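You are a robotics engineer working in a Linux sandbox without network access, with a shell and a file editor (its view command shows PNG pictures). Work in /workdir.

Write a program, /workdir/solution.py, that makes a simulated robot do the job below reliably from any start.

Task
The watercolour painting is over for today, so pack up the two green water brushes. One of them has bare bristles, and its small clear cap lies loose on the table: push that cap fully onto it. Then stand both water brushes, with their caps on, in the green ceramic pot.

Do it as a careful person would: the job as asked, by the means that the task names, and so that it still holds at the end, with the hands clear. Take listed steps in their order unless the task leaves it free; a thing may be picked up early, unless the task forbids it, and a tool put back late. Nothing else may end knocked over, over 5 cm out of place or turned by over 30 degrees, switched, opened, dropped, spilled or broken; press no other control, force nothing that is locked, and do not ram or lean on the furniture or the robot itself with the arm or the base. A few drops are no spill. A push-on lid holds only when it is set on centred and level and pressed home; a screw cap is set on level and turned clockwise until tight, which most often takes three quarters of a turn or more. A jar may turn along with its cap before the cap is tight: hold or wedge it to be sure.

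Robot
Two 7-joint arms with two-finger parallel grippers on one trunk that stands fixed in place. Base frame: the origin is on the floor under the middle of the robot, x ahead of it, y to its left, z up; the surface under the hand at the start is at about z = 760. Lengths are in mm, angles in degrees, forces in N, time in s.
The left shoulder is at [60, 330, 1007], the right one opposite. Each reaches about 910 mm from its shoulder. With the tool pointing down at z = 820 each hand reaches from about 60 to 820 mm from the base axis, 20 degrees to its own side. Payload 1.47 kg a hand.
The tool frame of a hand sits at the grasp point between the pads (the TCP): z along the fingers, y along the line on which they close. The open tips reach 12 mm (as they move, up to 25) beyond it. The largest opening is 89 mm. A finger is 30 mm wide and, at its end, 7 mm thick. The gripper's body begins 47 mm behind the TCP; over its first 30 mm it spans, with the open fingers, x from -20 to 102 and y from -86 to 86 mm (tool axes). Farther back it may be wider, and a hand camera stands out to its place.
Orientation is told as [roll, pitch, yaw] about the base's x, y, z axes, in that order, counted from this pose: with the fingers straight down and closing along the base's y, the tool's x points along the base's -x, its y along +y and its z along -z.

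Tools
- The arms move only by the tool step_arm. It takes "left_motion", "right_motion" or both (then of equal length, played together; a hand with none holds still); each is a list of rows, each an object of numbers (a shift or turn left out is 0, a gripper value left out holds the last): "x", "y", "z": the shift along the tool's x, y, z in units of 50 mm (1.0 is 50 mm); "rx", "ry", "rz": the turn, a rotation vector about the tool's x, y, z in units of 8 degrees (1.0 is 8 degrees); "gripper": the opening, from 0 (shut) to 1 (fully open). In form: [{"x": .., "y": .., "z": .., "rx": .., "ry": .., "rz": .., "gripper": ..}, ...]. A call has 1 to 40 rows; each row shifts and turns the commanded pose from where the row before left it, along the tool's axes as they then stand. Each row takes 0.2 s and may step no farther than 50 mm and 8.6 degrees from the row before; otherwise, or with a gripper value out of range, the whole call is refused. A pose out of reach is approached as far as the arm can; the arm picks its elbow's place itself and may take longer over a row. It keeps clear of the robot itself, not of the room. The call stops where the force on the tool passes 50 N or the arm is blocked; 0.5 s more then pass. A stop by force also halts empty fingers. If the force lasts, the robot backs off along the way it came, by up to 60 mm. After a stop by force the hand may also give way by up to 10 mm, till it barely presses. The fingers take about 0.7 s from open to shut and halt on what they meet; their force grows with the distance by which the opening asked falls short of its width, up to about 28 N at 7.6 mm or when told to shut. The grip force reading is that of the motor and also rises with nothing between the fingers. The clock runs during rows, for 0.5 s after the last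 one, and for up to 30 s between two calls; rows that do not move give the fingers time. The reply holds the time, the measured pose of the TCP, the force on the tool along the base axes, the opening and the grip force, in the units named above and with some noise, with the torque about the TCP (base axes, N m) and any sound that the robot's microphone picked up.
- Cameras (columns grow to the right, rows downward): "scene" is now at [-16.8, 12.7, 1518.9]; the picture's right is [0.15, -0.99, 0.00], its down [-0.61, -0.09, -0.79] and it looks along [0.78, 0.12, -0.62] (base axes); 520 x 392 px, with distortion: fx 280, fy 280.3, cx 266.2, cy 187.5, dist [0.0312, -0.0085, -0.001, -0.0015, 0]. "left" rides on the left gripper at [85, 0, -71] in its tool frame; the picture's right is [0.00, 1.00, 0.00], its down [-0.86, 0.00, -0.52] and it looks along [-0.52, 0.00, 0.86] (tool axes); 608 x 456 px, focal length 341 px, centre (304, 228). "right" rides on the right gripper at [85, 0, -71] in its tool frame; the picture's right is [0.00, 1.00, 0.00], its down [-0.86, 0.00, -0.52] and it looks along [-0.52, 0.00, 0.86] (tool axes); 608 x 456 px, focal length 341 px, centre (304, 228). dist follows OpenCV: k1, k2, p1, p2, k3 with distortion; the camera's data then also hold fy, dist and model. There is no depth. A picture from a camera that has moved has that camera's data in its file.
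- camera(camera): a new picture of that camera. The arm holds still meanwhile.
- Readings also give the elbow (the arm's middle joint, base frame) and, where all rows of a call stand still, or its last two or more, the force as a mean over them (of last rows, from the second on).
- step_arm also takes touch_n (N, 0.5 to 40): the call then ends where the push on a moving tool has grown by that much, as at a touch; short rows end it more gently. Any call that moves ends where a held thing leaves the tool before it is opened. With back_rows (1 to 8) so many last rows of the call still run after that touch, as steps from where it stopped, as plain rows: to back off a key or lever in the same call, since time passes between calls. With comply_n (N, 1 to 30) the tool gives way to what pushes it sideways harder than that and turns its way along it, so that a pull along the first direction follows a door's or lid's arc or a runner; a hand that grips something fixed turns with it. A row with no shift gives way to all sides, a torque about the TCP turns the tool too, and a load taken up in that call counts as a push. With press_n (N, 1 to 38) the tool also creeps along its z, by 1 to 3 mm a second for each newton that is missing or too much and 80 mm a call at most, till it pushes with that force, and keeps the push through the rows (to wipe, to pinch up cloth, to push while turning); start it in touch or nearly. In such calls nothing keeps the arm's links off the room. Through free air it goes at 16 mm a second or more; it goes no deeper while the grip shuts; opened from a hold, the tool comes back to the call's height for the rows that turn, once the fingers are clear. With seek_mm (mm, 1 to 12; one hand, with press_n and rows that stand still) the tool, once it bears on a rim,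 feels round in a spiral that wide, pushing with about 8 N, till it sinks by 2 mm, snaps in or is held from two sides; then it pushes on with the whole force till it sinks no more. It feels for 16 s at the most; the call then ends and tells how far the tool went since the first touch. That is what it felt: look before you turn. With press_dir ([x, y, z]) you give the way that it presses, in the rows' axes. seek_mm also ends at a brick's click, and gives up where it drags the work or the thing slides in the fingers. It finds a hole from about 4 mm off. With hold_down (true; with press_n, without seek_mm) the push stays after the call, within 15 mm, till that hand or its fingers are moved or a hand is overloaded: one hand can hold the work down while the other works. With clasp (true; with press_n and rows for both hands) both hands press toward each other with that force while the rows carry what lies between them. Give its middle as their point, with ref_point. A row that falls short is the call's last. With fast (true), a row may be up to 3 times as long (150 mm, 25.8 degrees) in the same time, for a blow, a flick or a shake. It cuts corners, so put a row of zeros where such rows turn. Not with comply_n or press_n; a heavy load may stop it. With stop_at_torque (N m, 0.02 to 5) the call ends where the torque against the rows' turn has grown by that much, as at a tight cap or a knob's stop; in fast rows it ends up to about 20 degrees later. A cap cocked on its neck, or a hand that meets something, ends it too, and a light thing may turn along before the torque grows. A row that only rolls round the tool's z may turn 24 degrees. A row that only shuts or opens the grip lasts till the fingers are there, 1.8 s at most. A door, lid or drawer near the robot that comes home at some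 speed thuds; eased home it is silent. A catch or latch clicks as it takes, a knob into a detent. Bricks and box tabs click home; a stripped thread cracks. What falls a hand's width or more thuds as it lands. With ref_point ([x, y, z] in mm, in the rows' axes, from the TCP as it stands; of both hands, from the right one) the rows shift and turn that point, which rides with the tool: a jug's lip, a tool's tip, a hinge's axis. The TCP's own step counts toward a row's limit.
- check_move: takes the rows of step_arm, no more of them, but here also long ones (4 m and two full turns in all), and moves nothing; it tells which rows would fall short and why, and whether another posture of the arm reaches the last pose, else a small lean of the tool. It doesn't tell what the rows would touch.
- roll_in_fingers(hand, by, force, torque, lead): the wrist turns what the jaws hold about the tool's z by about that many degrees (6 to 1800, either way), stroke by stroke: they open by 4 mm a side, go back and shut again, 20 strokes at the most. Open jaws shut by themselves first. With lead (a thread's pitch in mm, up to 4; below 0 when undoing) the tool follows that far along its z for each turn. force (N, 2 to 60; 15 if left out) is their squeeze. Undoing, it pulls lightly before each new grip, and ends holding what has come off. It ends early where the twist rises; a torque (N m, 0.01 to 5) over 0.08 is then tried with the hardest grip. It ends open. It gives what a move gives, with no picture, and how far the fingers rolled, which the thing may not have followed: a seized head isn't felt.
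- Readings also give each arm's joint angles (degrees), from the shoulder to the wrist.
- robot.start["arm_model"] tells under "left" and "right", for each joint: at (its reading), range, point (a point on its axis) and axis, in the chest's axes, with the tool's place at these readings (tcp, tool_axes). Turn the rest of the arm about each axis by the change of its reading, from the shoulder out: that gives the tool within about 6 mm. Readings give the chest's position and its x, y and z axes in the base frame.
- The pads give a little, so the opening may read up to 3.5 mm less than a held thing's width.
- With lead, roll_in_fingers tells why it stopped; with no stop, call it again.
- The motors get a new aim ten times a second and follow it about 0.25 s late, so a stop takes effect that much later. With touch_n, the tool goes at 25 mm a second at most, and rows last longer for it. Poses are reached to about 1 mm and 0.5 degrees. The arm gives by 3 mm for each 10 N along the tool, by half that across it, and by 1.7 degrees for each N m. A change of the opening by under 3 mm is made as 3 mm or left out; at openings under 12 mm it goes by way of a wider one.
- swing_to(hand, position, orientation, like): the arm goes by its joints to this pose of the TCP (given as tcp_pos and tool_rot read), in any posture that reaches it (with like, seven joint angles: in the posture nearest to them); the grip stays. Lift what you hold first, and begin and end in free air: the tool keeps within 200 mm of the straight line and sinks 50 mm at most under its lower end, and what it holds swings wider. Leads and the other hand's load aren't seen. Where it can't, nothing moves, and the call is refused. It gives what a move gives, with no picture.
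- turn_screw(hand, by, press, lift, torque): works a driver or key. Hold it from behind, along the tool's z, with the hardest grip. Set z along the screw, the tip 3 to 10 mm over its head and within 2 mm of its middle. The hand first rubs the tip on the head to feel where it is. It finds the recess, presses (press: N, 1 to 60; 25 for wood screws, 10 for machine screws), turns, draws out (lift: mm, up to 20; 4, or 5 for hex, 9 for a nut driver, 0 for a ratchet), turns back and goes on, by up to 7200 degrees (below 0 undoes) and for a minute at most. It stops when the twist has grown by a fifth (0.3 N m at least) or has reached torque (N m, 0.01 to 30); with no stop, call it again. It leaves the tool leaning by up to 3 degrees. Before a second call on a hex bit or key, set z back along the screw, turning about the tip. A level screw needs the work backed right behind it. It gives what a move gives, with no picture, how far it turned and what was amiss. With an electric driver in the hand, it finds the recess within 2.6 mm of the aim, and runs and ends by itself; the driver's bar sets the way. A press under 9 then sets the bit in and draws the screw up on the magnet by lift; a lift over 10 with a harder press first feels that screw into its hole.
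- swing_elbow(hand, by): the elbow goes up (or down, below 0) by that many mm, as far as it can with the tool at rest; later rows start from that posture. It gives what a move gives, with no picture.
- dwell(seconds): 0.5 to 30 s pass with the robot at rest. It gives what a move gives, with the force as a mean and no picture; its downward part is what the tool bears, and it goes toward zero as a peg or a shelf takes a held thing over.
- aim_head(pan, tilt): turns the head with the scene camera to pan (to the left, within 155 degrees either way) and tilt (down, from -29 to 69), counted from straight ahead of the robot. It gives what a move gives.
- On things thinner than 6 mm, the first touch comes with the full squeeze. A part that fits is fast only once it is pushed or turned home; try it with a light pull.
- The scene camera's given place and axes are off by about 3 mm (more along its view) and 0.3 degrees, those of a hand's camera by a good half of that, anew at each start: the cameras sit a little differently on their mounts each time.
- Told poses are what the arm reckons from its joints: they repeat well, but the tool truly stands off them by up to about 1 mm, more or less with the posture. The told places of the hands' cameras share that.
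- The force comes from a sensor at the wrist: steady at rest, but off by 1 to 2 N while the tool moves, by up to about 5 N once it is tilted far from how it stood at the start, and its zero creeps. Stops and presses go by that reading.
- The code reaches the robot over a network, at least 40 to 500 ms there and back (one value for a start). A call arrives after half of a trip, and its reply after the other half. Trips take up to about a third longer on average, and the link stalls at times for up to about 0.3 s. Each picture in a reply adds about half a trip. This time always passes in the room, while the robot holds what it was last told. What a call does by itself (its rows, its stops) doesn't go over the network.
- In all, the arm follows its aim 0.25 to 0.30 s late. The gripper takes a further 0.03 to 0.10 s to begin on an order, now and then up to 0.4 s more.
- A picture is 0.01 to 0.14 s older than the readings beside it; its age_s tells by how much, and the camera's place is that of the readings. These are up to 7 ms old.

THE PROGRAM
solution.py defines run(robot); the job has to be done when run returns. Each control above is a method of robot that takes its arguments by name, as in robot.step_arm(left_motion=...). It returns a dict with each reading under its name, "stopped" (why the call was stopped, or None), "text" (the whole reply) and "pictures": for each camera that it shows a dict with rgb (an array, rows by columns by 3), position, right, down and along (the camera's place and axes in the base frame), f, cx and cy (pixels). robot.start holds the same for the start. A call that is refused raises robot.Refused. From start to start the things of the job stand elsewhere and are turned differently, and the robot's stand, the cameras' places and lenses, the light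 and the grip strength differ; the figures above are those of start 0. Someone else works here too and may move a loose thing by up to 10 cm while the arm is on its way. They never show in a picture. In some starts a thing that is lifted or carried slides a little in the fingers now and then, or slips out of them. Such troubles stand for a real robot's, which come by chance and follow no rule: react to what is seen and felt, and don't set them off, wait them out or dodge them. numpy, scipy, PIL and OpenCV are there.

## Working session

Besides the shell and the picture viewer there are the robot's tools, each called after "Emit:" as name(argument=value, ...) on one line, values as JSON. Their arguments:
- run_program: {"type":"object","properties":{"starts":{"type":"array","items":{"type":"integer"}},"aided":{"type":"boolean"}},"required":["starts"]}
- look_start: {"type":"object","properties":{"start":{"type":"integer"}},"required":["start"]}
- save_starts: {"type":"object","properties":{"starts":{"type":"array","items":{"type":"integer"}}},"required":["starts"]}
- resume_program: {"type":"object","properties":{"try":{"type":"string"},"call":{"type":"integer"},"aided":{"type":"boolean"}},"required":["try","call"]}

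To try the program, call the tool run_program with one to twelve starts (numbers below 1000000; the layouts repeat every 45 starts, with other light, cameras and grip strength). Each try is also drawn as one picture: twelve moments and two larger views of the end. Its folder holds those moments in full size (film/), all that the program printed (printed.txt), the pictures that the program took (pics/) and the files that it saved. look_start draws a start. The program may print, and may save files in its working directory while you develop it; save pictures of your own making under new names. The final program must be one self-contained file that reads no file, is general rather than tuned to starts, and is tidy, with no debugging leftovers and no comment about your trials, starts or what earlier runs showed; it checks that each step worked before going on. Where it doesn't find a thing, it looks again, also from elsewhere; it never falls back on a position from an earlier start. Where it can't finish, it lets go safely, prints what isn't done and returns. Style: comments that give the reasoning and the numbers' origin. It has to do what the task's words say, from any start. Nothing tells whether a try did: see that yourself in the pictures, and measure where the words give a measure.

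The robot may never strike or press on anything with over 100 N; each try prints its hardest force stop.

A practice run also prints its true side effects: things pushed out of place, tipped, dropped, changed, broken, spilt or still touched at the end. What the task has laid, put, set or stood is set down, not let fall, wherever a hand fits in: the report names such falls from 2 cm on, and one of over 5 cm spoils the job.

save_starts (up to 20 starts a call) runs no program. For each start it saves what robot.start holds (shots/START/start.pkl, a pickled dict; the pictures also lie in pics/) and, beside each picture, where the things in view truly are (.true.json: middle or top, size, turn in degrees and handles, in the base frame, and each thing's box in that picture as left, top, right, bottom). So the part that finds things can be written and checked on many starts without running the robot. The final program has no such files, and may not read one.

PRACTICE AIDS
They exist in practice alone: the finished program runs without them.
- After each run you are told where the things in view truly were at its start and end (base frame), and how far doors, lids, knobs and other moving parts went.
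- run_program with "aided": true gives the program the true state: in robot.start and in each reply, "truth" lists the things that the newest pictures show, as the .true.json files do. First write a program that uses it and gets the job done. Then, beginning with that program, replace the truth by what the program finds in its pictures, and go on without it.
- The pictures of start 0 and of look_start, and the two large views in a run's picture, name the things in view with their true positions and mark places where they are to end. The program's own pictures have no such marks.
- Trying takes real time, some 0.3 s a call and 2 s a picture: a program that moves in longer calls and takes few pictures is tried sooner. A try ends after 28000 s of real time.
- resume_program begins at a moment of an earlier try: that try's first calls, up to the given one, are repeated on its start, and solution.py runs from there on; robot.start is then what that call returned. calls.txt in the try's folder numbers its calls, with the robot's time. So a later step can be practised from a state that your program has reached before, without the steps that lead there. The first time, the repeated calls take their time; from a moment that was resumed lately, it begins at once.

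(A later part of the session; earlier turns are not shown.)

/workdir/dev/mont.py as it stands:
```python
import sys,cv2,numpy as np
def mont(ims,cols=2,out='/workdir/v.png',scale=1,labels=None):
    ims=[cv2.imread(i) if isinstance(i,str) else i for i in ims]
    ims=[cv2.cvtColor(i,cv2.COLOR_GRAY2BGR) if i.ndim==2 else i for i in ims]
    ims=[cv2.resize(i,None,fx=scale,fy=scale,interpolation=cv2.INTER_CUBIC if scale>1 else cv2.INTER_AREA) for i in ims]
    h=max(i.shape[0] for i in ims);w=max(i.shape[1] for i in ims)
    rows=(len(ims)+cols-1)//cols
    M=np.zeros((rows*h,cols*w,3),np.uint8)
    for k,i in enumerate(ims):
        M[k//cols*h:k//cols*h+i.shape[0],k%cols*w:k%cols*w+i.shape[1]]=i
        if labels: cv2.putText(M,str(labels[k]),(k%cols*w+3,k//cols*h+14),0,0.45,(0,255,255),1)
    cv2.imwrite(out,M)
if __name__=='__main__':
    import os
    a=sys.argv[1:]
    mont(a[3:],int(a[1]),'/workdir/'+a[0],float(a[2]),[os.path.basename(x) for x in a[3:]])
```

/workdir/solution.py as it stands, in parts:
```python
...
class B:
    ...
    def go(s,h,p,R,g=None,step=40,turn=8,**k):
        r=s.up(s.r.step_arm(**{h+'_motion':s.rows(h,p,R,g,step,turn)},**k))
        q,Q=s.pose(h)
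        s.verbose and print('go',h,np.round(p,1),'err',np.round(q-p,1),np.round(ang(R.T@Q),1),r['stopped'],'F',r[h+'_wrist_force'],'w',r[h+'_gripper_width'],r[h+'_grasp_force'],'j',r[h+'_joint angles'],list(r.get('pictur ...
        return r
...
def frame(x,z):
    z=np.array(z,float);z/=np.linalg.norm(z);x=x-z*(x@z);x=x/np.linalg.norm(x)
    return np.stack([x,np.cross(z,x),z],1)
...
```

Emit:
resume_program(try="runs/007_start33", call=28)

```text
start 33: the program ran to its end; ended at 146 s after 94 calls; force stops 0; side effects: water brush is still touched; water brush cap is still touched; picture: runs/010_start33/film.png
truly, at the start (base frame, mm): painting water brush middle [652.0, -182.0, 768.0], turned -179.0 degrees; spare water brush middle [705.0, 197.0, 768.0], turned -79.0 degrees; black gesso jar lid middle [669.0, 270.0, 814.0], turned 5.0 degrees; black gesso jar middle [669.0, 270.0, 789.0], turned 5.0 degrees; spare water brush cap middle [646.0, 185.0, 771.0], turned -79.0 degrees; upper clip handle middle [712.0, 235.0, 770.0], turned to -0.0 degrees (shut 0.0, open 24.0); wide letter clip middle [715.0, 231.0, 764.0], turned -142.0 degrees; brush pot middle [554.0, 41.0, 810.0], turned 104.0 degrees; heat tool switch middle [719.0, 375.0, 804.0], slid to 0.0 (shut 0.0, open 8.0); painting water brush cap middle [750.0, 180.0, 765.0], turned -112.0 degrees; matte medium cap middle [844.0, 218.0, 863.0], turned -38.0 degrees; heat tool middle [722.0, 411.0, 782.0], turned 86.0 degrees; matte medium bottle middle [844.0, 218.0, 814.0], turned -38.0 degrees; stamped watercolour card middle [667.0, -9.0, 760.0], its own corners [[584.0, 87.0, 760.0], [593.0, -131.0, 760.0], [722.0, -125.0, 760.0], [794.0, 96.0, 760.0]], 100%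 lying open; journal cover middle [883.0, 315.0, 786.0], turned to -0.0 degrees (shut 0.0, open 189.0); art journal middle [883.0, 317.0, 772.0], turned -97.0 degrees
truly, at the end (base frame, mm): painting water brush middle [560.0, -104.0, 952.0], turned -133.0 degrees; spare water brush middle [705.0, 197.0, 768.0], turned -79.0 degrees; painting water brush cap middle [511.0, -37.0, 963.0], turned -133.0 degrees; brush pot middle [554.0, 41.0, 810.0], turned 104.0 degrees; stamped watercolour card middle [667.0, -9.0, 760.0], its own corners [[584.0, 87.0, 760.0], [593.0, -131.0, 760.0], [722.0, -125.0, 760.0], [794.0, 96.0, 760.0]], 100% lying open; spare water brush cap middle [646.0, 185.0, 771.0], turned -79.0 degrees; quarter sheet of kitchen paper middle [725.0, -345.0, 760.0], its own corners [[663.0, -298.0, 760.0], [678.0, -407.0, 760.0], [787.0, -392.0, 760.0], [772.0, -283.0, 760.0]], 100% lying open; pink steel magnet plate middle [858.0, -209.0, 763.0], turned -89.0 degrees; black gesso jar lid middle [669.0, 270.0, 814.0], turned 5.0 degrees; watercolour palette middle [872.0, -6.0, 768.0], turned -88.0 degrees; upper clip handle middle [712.0, 235.0, 770.0], turned to -0.0 degrees (shut 0.0, open 24.0); black gesso jar middle [669.0, 270.0, 789.0], turned 5.0 degrees; rinse water jar middle [850.0, -335.0, 807.0], turned -90.0 degrees; matte medium cap middle [844.0, 218.0, 863.0], turned -38.0 degrees; white art board middle [660.0, -500.0, 761.0], turned -3.0 degrees; matte medium bottle middle [844.0, 218.0, 814.0], turned -38.0 degrees
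truly, parts that move: upper clip handle turns from 0 (shut) to 24 (open) degrees: -0 at the start, -0 to -0 on the way, -0 at the end; heat tool switch slides from 0 (shut) to 8 (open) mm: 0 at the start, 0 to 0 on the way, 0 at the end; journal cover turns from 0 (shut) to 189 (open) degrees: -0 at the start, -0 to -0 on the way, -0 at the end
(0, 0) d -2.0 [-0.2  0.2  0.3] touch
(0, 1.5) d -2.3 [0.2 0.4 0.6] touch
(0, -1.5) d 9.4 [-0.5  0.8  0.5] touch
(0, 3) d -3.8 [-2.1  0.1 -1. ] None
(0, -3) d 27.5 [-0.5  0.3  0.4] touch
(2, 0) d 6.9 [0.1 0.2 0.7] touch
(-2, 0) d 24.5 [0.1 0.3 0.4] touch
(3.5, 0) d 5.0 [-0.4  0.6  1. ] touch
(-3.5, 0) d 21.8 [0.2 0.5 0.8] touch
(0, 4.5) d 3.2 [-0.8  1.1 -0.1] touch
(0, -4.5) d 2.8 [-0.1  0.7  0. ] touch
(0, 7) d 1.5 [-0.7  0.5 -0.1] touch
(0, -7) d -6.6 [0.6 0.3 0.3] None
0 [-2.9  1.2  0.6] gap -0.3 [-0.2 -0.1  0.2] [ 0.  -0.5  0.2] 12.5 19.2 None None
1 [-5.9  1.3  0.6] gap -0.3 [0.1 0.1 0.1] [ 0.  -0.5  0.1] 12.5 19.2 None None
2 [-8.3  1.2  0.1] gap -0.0 [-0.  -0.1 -0.2] [ 0.1 -0.1  0. ] 12.5 19.2 None None
3 [-11.5   1.1  -0.2] gap -0.5 [ 0.  -0.3  0.3] [ 0.1 -0.4  0.1] 12.5 19.2 None None
4 [-14.9   0.8  -0.1] gap -0.2 [ 0.2 -0.3 -0.4] [-0.2 -0.1  0.1] 12.5 19.2 None None
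5 [-17.    0.3   0.3] gap -0.3 [-0.1 -0.2 -0.1] [-0.2 -0.3 -0. ] 12.5 19.2 None None
6 [-19.3  -0.6   0.2] gap -0.7 [-0.1 -0.1  0.2] [ 0.2  0.1 -0.2] 12.5 19.2 None None
7 [-19.3  -1.8   0.3] gap -4.5 [-0.  -0.1 -0.3] [-0.1  0.1  0.1] 12.5 19.2 None None
8 [-21.7  -1.3   0.8] gap -4.6 [ 0.  -0.1 -0. ] [-0.2 -0.2  0.2] 12.5 19.2 None None
9 [-24.2  -0.8   1.2] gap -5.1 [-0.1 -0.4 -0. ] [ 0.  -0.4  0.4] 12.5 19.2 None None
10 [-26.6  -0.8   2. ] gap -4.8 [ 0.2 -0.1 -0.1] [ 0.2 -0.5  0.4] 12.5 19.2 None None
11 [-21.4  -0.1   3.7] gap -14.9 [-0.2  0.2  0.2] [-0.2  0.5 -0.1] 12.5 19.2 None None
12 [-24.2   0.5   4.8] gap -15.6 [-0.1 -0.3 -0. ] [-0.3 -0.4  0.1] 12.5 19.2 None None
13 [-26.    0.6   5.5] gap -15.7 [ 0.  -0.1 -0. ] [ 0.3 -0.3  0. ] 12.5 19.2 None None
```

```bash
cd /workdir; d=$(ls -d runs/* | tail -1); cat $d/printed.txt | cut -c1-220 | head -64; cd $d/pics; f=($(ls *.png | tail -n 12)); python3 - ${f[@]} <<'E'
import sys; sys.path.insert(0,'/workdir/dev')
from mont import *
mont([cv2.imread(f)[0:400,224:384] for f in sys.argv[1:]],6,scale=1.3,labels=sys.argv[1:])
E
```

```text
(0, 0) d -2.0 [-0.2  0.2  0.3] touch
(0, 1.5) d -2.3 [0.2 0.4 0.6] touch
(0, -1.5) d 9.4 [-0.5  0.8  0.5] touch
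(0, 3) d -3.8 [-2.1  0.1 -1. ] None
(0, -3) d 27.5 [-0.5  0.3  0.4] touch
(2, 0) d 6.9 [0.1 0.2 0.7] touch
(-2, 0) d 24.5 [0.1 0.3 0.4] touch
(3.5, 0) d 5.0 [-0.4  0.6  1. ] touch
(-3.5, 0) d 21.8 [0.2 0.5 0.8] touch
(0, 4.5) d 3.2 [-0.8  1.1 -0.1] touch
(0, -4.5) d 2.8 [-0.1  0.7  0. ] touch
(0, 7) d 1.5 [-0.7  0.5 -0.1] touch
(0, -7) d -6.6 [0.6 0.3 0.3] None
0 [-2.9  1.2  0.6] gap -0.3 [-0.2 -0.1  0.2] [ 0.  -0.5  0.2] 12.5 19.2 None None
1 [-5.9  1.3  0.6] gap -0.3 [0.1 0.1 0.1] [ 0.  -0.5  0.1] 12.5 19.2 None None
2 [-8.3  1.2  0.1] gap -0.0 [-0.  -0.1 -0.2] [ 0.1 -0.1  0. ] 12.5 19.2 None None
3 [-11.5   1.1  -0.2] gap -0.5 [ 0.  -0.3  0.3] [ 0.1 -0.4  0.1] 12.5 19.2 None None
4 [-14.9   0.8  -0.1] gap -0.2 [ 0.2 -0.3 -0.4] [-0.2 -0.1  0.1] 12.5 19.2 None None
5 [-17.    0.3   0.3] gap -0.3 [-0.1 -0.2 -0.1] [-0.2 -0.3 -0. ] 12.5 19.2 None None
6 [-19.3  -0.6   0.2] gap -0.7 [-0.1 -0.1  0.2] [ 0.2  0.1 -0.2] 12.5 19.2 None None
7 [-19.3  -1.8   0.3] gap -4.5 [-0.  -0.1 -0.3] [-0.1  0.1  0.1] 12.5 19.2 None None
8 [-21.7  -1.3   0.8] gap -4.6 [ 0.  -0.1 -0. ] [-0.2 -0.2  0.2] 12.5 19.2 None None
9 [-24.2  -0.8   1.2] gap -5.1 [-0.1 -0.4 -0. ] [ 0.  -0.4  0.4] 12.5 19.2 None None
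10 [-26.6  -0.8   2. ] gap -4.8 [ 0.2 -0.1 -0.1] [ 0.2 -0.5  0.4] 12.5 19.2 None None
11 [-21.4  -0.1   3.7] gap -14.9 [-0.2  0.2  0.2] [-0.2  0.5 -0.1] 12.5 19.2 None None
12 [-24.2   0.5   4.8] gap -15.6 [-0.1 -0.3 -0. ] [-0.3 -0.4  0.1] 12.5 19.2 None None
13 [-26.    0.6   5.5] gap -15.7 [ 0.  -0.1 -0. ] [ 0.3 -0.3  0. ] 12.5 19.2 None None
```

View /workdir/v.png

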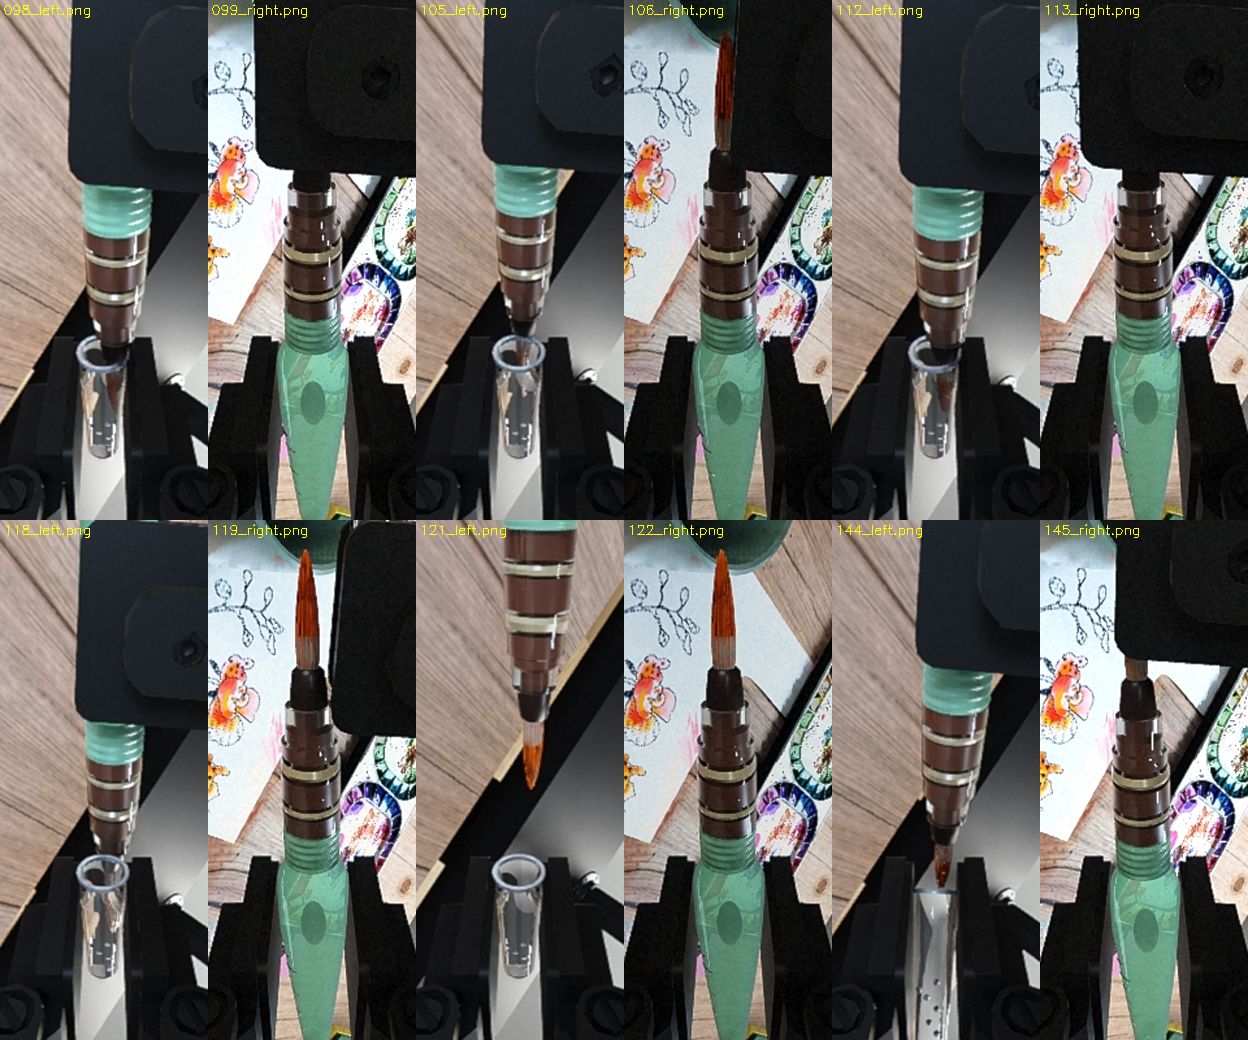

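```bash
cd /workdir; ls . dev runs; tail -45 dev/lib0.py
```

```text
.:
dev
list.py
pics
runs
shots
solution.py
start0
v.png
v2.png
v3.png

dev:
kin0.py
lib0.py
mont.py
vis0.py

runs:
002_start1
005_start33
006_start33
007_start33
008_start33
009_start33
010_start33
    def save(s,n='log.pkl'): pickle.dump(s.log,open(n,'wb'))
def truth(r,name):
    t=r['truth']
    for x in t:
        if x['name']==name: return x
def bestq(arm,p,R,q0=None,n=12):
    rng=np.random.default_rng(0); best=None
    for j7 in [-120,-40,40,120]:
      for j5 in [0,-60,60]:
        q=arm.ik(np.array(p,float),R,[0,30,0,90,j5,60,j7],margin=10)
        if q is None: continue
        c=np.sum((q[[0,2,4]]/60)**2)+(q[6]/150)**4
        if best is None or c<best[0]: best=(c,q)
    return None if best is None else best[1]
def smart(b,A,h,p,R):
    q=bestq(A[h],p,R); print('like',None if q is None else q.round(0))
    return b.swing(h,p,R,q)
def axis(t):
    a=np.radians(t['yaw']-90);k=np.radians(t['tilt'])
    return np.array([np.cos(a)*np.sin(k),np.sin(a)*np.sin(k),np.cos(k)])
def frame(x,z):
    z=np.array(z,float);z/=np.linalg.norm(z);x=x-z*(x@z);x=x/np.linalg.norm(x)
    return np.stack([x,np.cross(z,x),z],1)
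def rel(b,r,h,name):
    t=truth(r,name)
    if t is None: print('no',name); return
    p,R=b.pose(h); print('REL',name,h,np.round(R.T@(t['centre']-p),1),np.round(R.T@axis(t),3),t['centre'])
def fine(b,h,p,R,**k):
    r=b.go(h,p,R,step=10,**k)
    for i in range(3):
        q,Q=b.pose(h)
        if r['stopped'] or (np.linalg.norm(q-p)<0.5 and np.linalg.norm(ang(Q.T@R))<0.4): break
        r=b.go(h,p,R,**k)
    return r
def push(b,hc,hb,a,top,say=print):
    P={h:b.pose(h) for h in (hc,hb)}
    for i in range(14):
        mot={}
        for h,sg in ((hc,-1),(hb,1)):
            q,Q=b.pose(h); p,R=P[h]; p=p+a*((q-p)@a+sg*1.6)
            mot[h+'_motion']=b.rows(h,p,R,n=2)
        r=b.up(b.r.step_arm(**mot))
        F=np.array(r[hc+'_wrist_force']); pc,Rc=b.pose(hc); pb,Rb=b.pose(hb)
        say(i,(Rc.T@F).round(1),'gap',round((pc-pb)@a-(P[hc][0]-P[hb][0])@a,1),ang(P[hc][1].T@Rc).round(1),ang(P[hb][1].T@Rb).round(1),r[hc+'_gripper_width'],r[hb+'_gripper_width'],r.get('heard'),r['stopped'])
        if F@a>top or r['stopped']: break
```

```bash
mkdir -p /workdir/src; cd /workdir; cat > src/10_core.py <<'E'
import itertools
from collections import namedtuple

import cv2
import numpy as np
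from scipy.spatial.transform import Rotation

HANDS = ("left", "right")
SIDE = {"left": 1.0, "right": -1.0}
OTHER = {"left": "right", "right": "left"}
X, Y, Z = np.eye(3)
TABLE = 760.0  # height of the table top, from the robot's description


class Trouble(Exception):
    """A step did not work; the job is taken up again from a fresh look."""


# ---------------------------------------------------------------- geometry

TOOL_DOWN = np.diag([-1.0, 1.0, -1.0])  # the pose that the robot calls [0, 0, 0]


def unit(v):
    return v / np.linalg.norm(v, axis=-1, keepdims=True)


def heading(degrees):
    """Level unit vector(s) at this angle from the base's x."""
    a = np.radians(degrees)
    return np.stack([np.cos(a), np.sin(a), np.zeros_like(a)], -1)


def bearing(v):
    return float(np.degrees(np.arctan2(v[1], v[0])))


def turn(axis, degrees):
    """Rotation matrix about a unit axis."""
    x, y, z = axis
    k = np.array([[0, -z, y], [z, 0, -x], [-y, x, 0]])
    a = np.radians(degrees)
    return np.eye(3) + np.sin(a) * k + (1 - np.cos(a)) * k @ k


def rotation_vector(matrix):
    return Rotation.from_matrix(matrix).as_rotvec(degrees=True)


def axes(x, z):
    """Right-handed axes with this x, and z as near to the given one as can be."""
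    x = unit(x)
    z = unit(z - x * (x @ z))
    return np.stack([x, np.cross(z, x), z], 1)


class Pose(namedtuple("Pose", "p R")):
    """Place and axes of a tool in the base frame."""

    def to_base(self, points):
        return self.p + np.asarray(points) @ self.R.T

    def to_tool(self, points):
        return (np.asarray(points) - self.p) @ self.R

    def shifted(self, by):
        return Pose(self.p + by, self.R)


class Rod(namedtuple("Rod", "start way")):
    """Axis of a brush (from its tail to its tip) or a cap (from its mouth inward)."""

    def at(self, s):
        return self.start + np.multiply.outer(s, self.way)

    def in_tool(self, pose):
        return Rod(pose.to_tool(self.start), self.way @ pose.R)

    def in_base(self, pose):
        return Rod(pose.to_base(self.start), pose.R @ self.way)


# -------------------------------------------------------------- kinematics

class Arm:
    """Kinematics from the robot's arm model, to choose postures before moving."""

    def __init__(self, start, hand):
        model = start["arm_model"][hand]
        chest = Pose(np.array(start["chest position"]), np.array(start["chest axes"]).T)
        self.at = np.array(model["at"])
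        self.points = chest.to_base(model["point"])
        self.axes = unit(np.array(model["axis"]) @ chest.R.T)
        self.tool = Pose(chest.to_base(model["tcp"]), chest.R @ np.array(model["tool_axes"]).T)
        # Plans keep 12 degrees from every stop, and the elbow 28 from straight,
        # so that short straight moves from a planned posture still succeed.
        self.low, self.high = (np.array(model["range"]) + [12, -12]).T
        self.low[3] = 28

    def forward(self, q):
        """Tool pose, joint points and joint axes at these angles."""
        R, t, points, axes_now = np.eye(3), np.zeros(3), [], []
        for point, axis, angle in zip(self.points, self.axes, q - self.at):
            points.append(R @ point + t)
            axes_now.append(R @ axis)
            step = turn(axis, angle)
            t, R = t + R @ (point - step @ point), R @ step
        return Pose(R @ self.tool.p + t, R @ self.tool.R), np.array(points), np.array(axes_now)

    def solve(self, goal, q):
        """Joint angles near q that reach the goal (damped least squares), or None."""
        q = np.clip(q, self.low, self.high)
        for _ in range(30):
            pose, points, axes_now = self.forward(q)
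            # 200 mm weigh as much as one radian.
            error = np.r_[(goal.p - pose.p) / 200, np.radians(rotation_vector(goal.R @ pose.R.T))]
            if np.linalg.norm(error) < 2e-3:
                return q
            jacobian = np.vstack([np.cross(axes_now, pose.p - points).T / 200, axes_now.T])
            for _ in range(2):
                step = jacobian.T @ np.linalg.solve(jacobian @ jacobian.T + 1e-3 * np.eye(6), error)
                jacobian[:, ((q <= self.low) & (step < 0)) | ((q >= self.high) & (step > 0))] = 0
            step *= 0.5 / max(0.5, np.abs(step).max())
            q = np.clip(q + np.degrees(step), self.low, self.high)
        return None

    @staticmethod
    def strain(q):
        """Low with the elbow up, the wrist not in line and the last joint off its stops."""
        return ((q[2] / 60) ** 2 + (q[4] / 90) ** 2 + (q[6] / 150) ** 6
                + 2 * np.exp(-(q[5] / 18) ** 2) + np.exp((28 - q[3]) / 12) + (q[5] < 0))

    def posture(self, poses):
        """(strain, angles at the first pose) of the best way through these poses, or None."""
        options = []
        for wrist in ((0, 60, -100), (0, 60, 0), (0, 60, 100), (70, 50, 0), (-70, 50, 0)):
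            path = [np.array([0, 30, 0, 95, *wrist], float)]
            for pose in poses:
                q = self.solve(pose, path[-1])
                if q is None or (len(path) > 1 and np.abs(q - path[-1]).max() > 70):
                    break
                path.append(q)
            else:
                options.append((max(map(self.strain, path[1:])), path[1]))
        return min(options, key=lambda option: option[0], default=None)


# ----------------------------------------------------------------- pictures

class View:
    """A hand camera's picture with its geometry."""

    def __init__(self, picture):
        self.rgb = np.asarray(picture["rgb"])
        self.eye = np.array(picture["position"], float)
        self.R = np.stack([picture[k] for k in ("right", "down", "along")], 1).astype(float)
        self.f = float(picture["f"])
        # OpenCV counts from the middle of the first pixel, the robot from its corner.
        self.centre = np.array([picture["cx"], picture["cy"]]) - 0.5

    def project(self, points):
        d = (points - self.eye) @ self.R
        return self.centre + self.f * d[..., :2] / np.maximum(d[..., 2:], 1.0)

    def rays(self, pixels):
        d = (np.asarray(pixels, float) - self.centre) / self.f
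        return np.concatenate([d, np.ones_like(d[..., :1])], -1) @ self.R.T

    def onto_level(self, pixels, z):
        rays = self.rays(pixels)
        return self.eye + rays * (z - self.eye[2]) / rays[..., 2:]
E
cat > dev/rig0.py <<'E'
import pickle
class Rig:
    def __init__(s,robot):
        s.robot=robot; s.state=dict(robot.start); s.arms={h:Arm(robot.start,h) for h in HANDS}; s.log=[]
    def call(s,name,**k):
        r=getattr(s.robot,name)(**k); s.state.update(r)
        if r.get('stopped') and 'as much as was asked' not in r['stopped']: print('STOP',r['time'],r['stopped'])
        if r.get('heard'): print('HEARD',r['time'],r['heard'])
        return r
    def pose(s,h): return Pose(np.array(s.state[h+'_tcp_pos']),Rotation.from_euler('xyz',s.state[h+'_tool_rot'],degrees=True).as_matrix()@TOOL_DOWN)
    def rows(s,h,goal,step=40,n=None):
        now=s.pose(h); w=rotation_vector(now.R.T@goal.R); d=goal.p-now.p
        n=n or max(1,int(np.ceil(max(np.linalg.norm(d)/step,np.linalg.norm(w)/8))))
        return [dict(zip(['x','y','z','rx','ry','rz'],map(float,[*(d@now.R@Rotation.from_rotvec(w*i/n,degrees=True).as_matrix()/n/50),*(w/n/8)]))) for i in range(n)]
    def line(s,h,goal,step=40,**k):
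        return s.call('step_arm',**{h+'_motion':s.rows(h,goal,step)+[{}]},**k)
    def grip(s,h,w): s.call('step_arm',**{h+'_motion':[{'gripper':w/89}]}); return s.state[h+'_gripper_width']
    def swing(s,h,poses):
        o=s.arms[h].posture(poses); assert o is not None,(h,poses)
        g=poses[0]
        r=s.call('swing_to',hand=h,position=g.p.tolist(),orientation=Rotation.from_matrix(g.R@TOOL_DOWN).as_euler('xyz',degrees=True).tolist(),like=o[1].tolist())
        return r
    def pic(s,h,tag):
        r=s.call('camera',camera=h)
        s.log.append(dict(tag=tag,hand=h,pic=r['pictures'][h],truth=r.get('truth'),poses={k:tuple(s.pose(k)) for k in HANDS},width={k:s.state[k+'_gripper_width'] for k in HANDS}))
        pickle.dump(s.log,open('log.pkl','wb'))
        return r
def nadir(x,y,H,az):
    f=heading(az); R=axes(f*np.cos(np.radians(31))+Z*np.sin(np.radians(31)),-Z)
    return Pose(np.array([x,y,TABLE+H])-R@[85,0,-71],R)
def tr(r,name):
    return next((t for t in r['truth'] if t['name']==name),None)
def tax(t):
    a=np.radians(t['yaw']-90);k=np.radians(t['tilt'])
    return np.array([np.cos(a)*np.sin(k),np.sin(a)*np.sin(k),np.cos(k)])
E
cat src/10_core.py dev/rig0.py > solution.py; cat >> solution.py <<'E'
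C='painting water brush cap';P='painting water brush';S='spare water brush'
def run(robot):
    g=Rig(robot); T={t['name']:t for t in robot.start['truth']}
    def pic(h,tag):
        r=g.pic(h,tag)
        for t in r['truth']:
            if 'centre' in t and t['name'] in T and np.linalg.norm(np.subtract(t['centre'],T[t['name']]['centre']))>4 and t['centre'][2]<T[t['name']]['centre'][2]+15: print('MOVED',tag,t['name'],T[t['name']]['centre'],t['centre'],T[t['name']].get('yaw'),t.get('yaw'),t.get('tilt'))
            T[t['name']]=t
        return r
    def pair(h,pose,tag,b=40,sw=False):
        y=pose.R[:,1]
        (g.swing(h,[pose.shifted(-y*b/2)]) if sw else g.line(h,pose.shifted(-y*b/2))); pic(h,tag+'a')
        g.line(h,pose.shifted(y*b/2)); pic(h,tag+'b')
    def rel(h,n,tag):
        r=pic(h,tag); t=tr(r,n); print(tag,g.state['time'],t and g.pose(h).to_tool(t['centre']).round(1),t and (t['yaw'],t['tilt']),g.state[h+'_gripper_width'],g.state[h+'_grasp_force'])
    for h in HANDS: pair(h,nadir(540,220*SIDE[h],450,0),'survey',50,True)
    c=T[S]['centre']; pair('left',nadir(c[0],c[1],270,0),'lookS',50)
    c=T[P]['centre']; pair('right',nadir(c[0],c[1],270,0),'lookP',50)
    # brush
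    h='right'
    for k in range(2):
        t=T[P]; a=tax(t); R=axes(a*[1,1,0],-Z); p=np.array(t['centre'])-10*a; p[2]=785
        if np.linalg.norm((p-T['brush pot']['centre'])[:2])<125: R=turn(unit(a*[1,1,0]),20)@R; p=p+18*Z-18*R[:,2]-35*Z
        G=Pose(p,R)
        g.swing(h,[G.shifted(140*Z),G]); g.grip(h,36); pic(h,'aboveP')
        if np.linalg.norm(np.subtract(T[P]['centre'],t['centre']))<4: break
    g.line(h,G.shifted(35*Z)); pic(h,'nearP')
    g.line(h,G.shifted(-6*Z),step=5,touch_n=3); g.line(h,g.pose(h).shifted(Z)); g.grip(h,0); rel(h,P,'heldP0')
    g.line(h,G.shifted(140*Z)); rel(h,P,'heldP1')
    h='left'
    for k in range(2):
        t=T[C]; m=unit(-tax(t)*[1,1,0])
        for lean in (0,5,10,15,20):
            R=turn(np.cross(m,Z),lean)@axes(m,-Z); p=np.array(t['centre'])+m*19; p[2]=TABLE
            low=R@[-15,0,25]; p=p-m*(14+ (R@[0,0,18])@m); p[2]=TABLE-low[2]
            G=Pose(p,R)
            if g.arms[h].posture([G.shifted(130*Z),G]): break
        print('lean',lean)
        g.swing(h,[G.shifted(130*Z),G]); g.grip(h,19); pic(h,'aboveC')
        if np.linalg.norm(np.subtract(T[C]['centre'],t['centre']))<4: break
    g.line(h,G.shifted(60*Z)); pic(h,'midC')
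    g.line(h,G.shifted(25*Z)); pic(h,'nearC')
    g.line(h,G.shifted(-6*Z),step=5,touch_n=3); g.line(h,g.pose(h).shifted(0.7*Z)); g.grip(h,0); rel(h,C,'heldC0')
    g.line(h,g.pose(h).shifted(135*Z)); rel(h,C,'heldC1')
    pot=np.array(T['brush pot']['centre'])
    M=np.array([480,0 if pot[1]>130 else 130 if pot[1]<0 else -80,940.]); a=heading(165.)
    Rr=turn(a,-45)@axes(a,-Z); Rl=turn(a,45)@axes(-a,-Z)@turn(Y,-lean).T
    PR=Pose(M-Rr@[52,0,17.6],Rr)
    Rl=turn(a,45)@turn(np.cross(-a,Z),lean)@axes(-a,-Z)
    mouth=np.array([14,0,18.]); PL=Pose(M+45*a-Rl@mouth,Rl)
    s=np.sign(-Rl[:,2]@Rr[:,1]); Rm=turn(Rr[:,1],-45)@Rl
    if (Rm[:,0]@Rr[:,2])>0: Rm=turn(Rr[:,1],45)@Rl
    PM=Pose(PR.to_base([62,16*s,45])-Rm@mouth,Rm); away=s*Rr[:,1]
    g.swing('right',[PR]); rel('right',P,'ownP')
    g.swing('left',[PM.shifted(70*away),PM,PL]); g.line('left',PM); rel('right',C,'crossC'); rel('left',C,'ownC0')
    g.line('left',PM.shifted(30*away)); g.line('left',PL.shifted(30*away)); g.line('left',PL); rel('left',C,'crossP'); rel('right',P,'ownP2')
    print(g.state['left_joint angles'],g.state['right_joint angles'])
E
```

```text
(no output)
```

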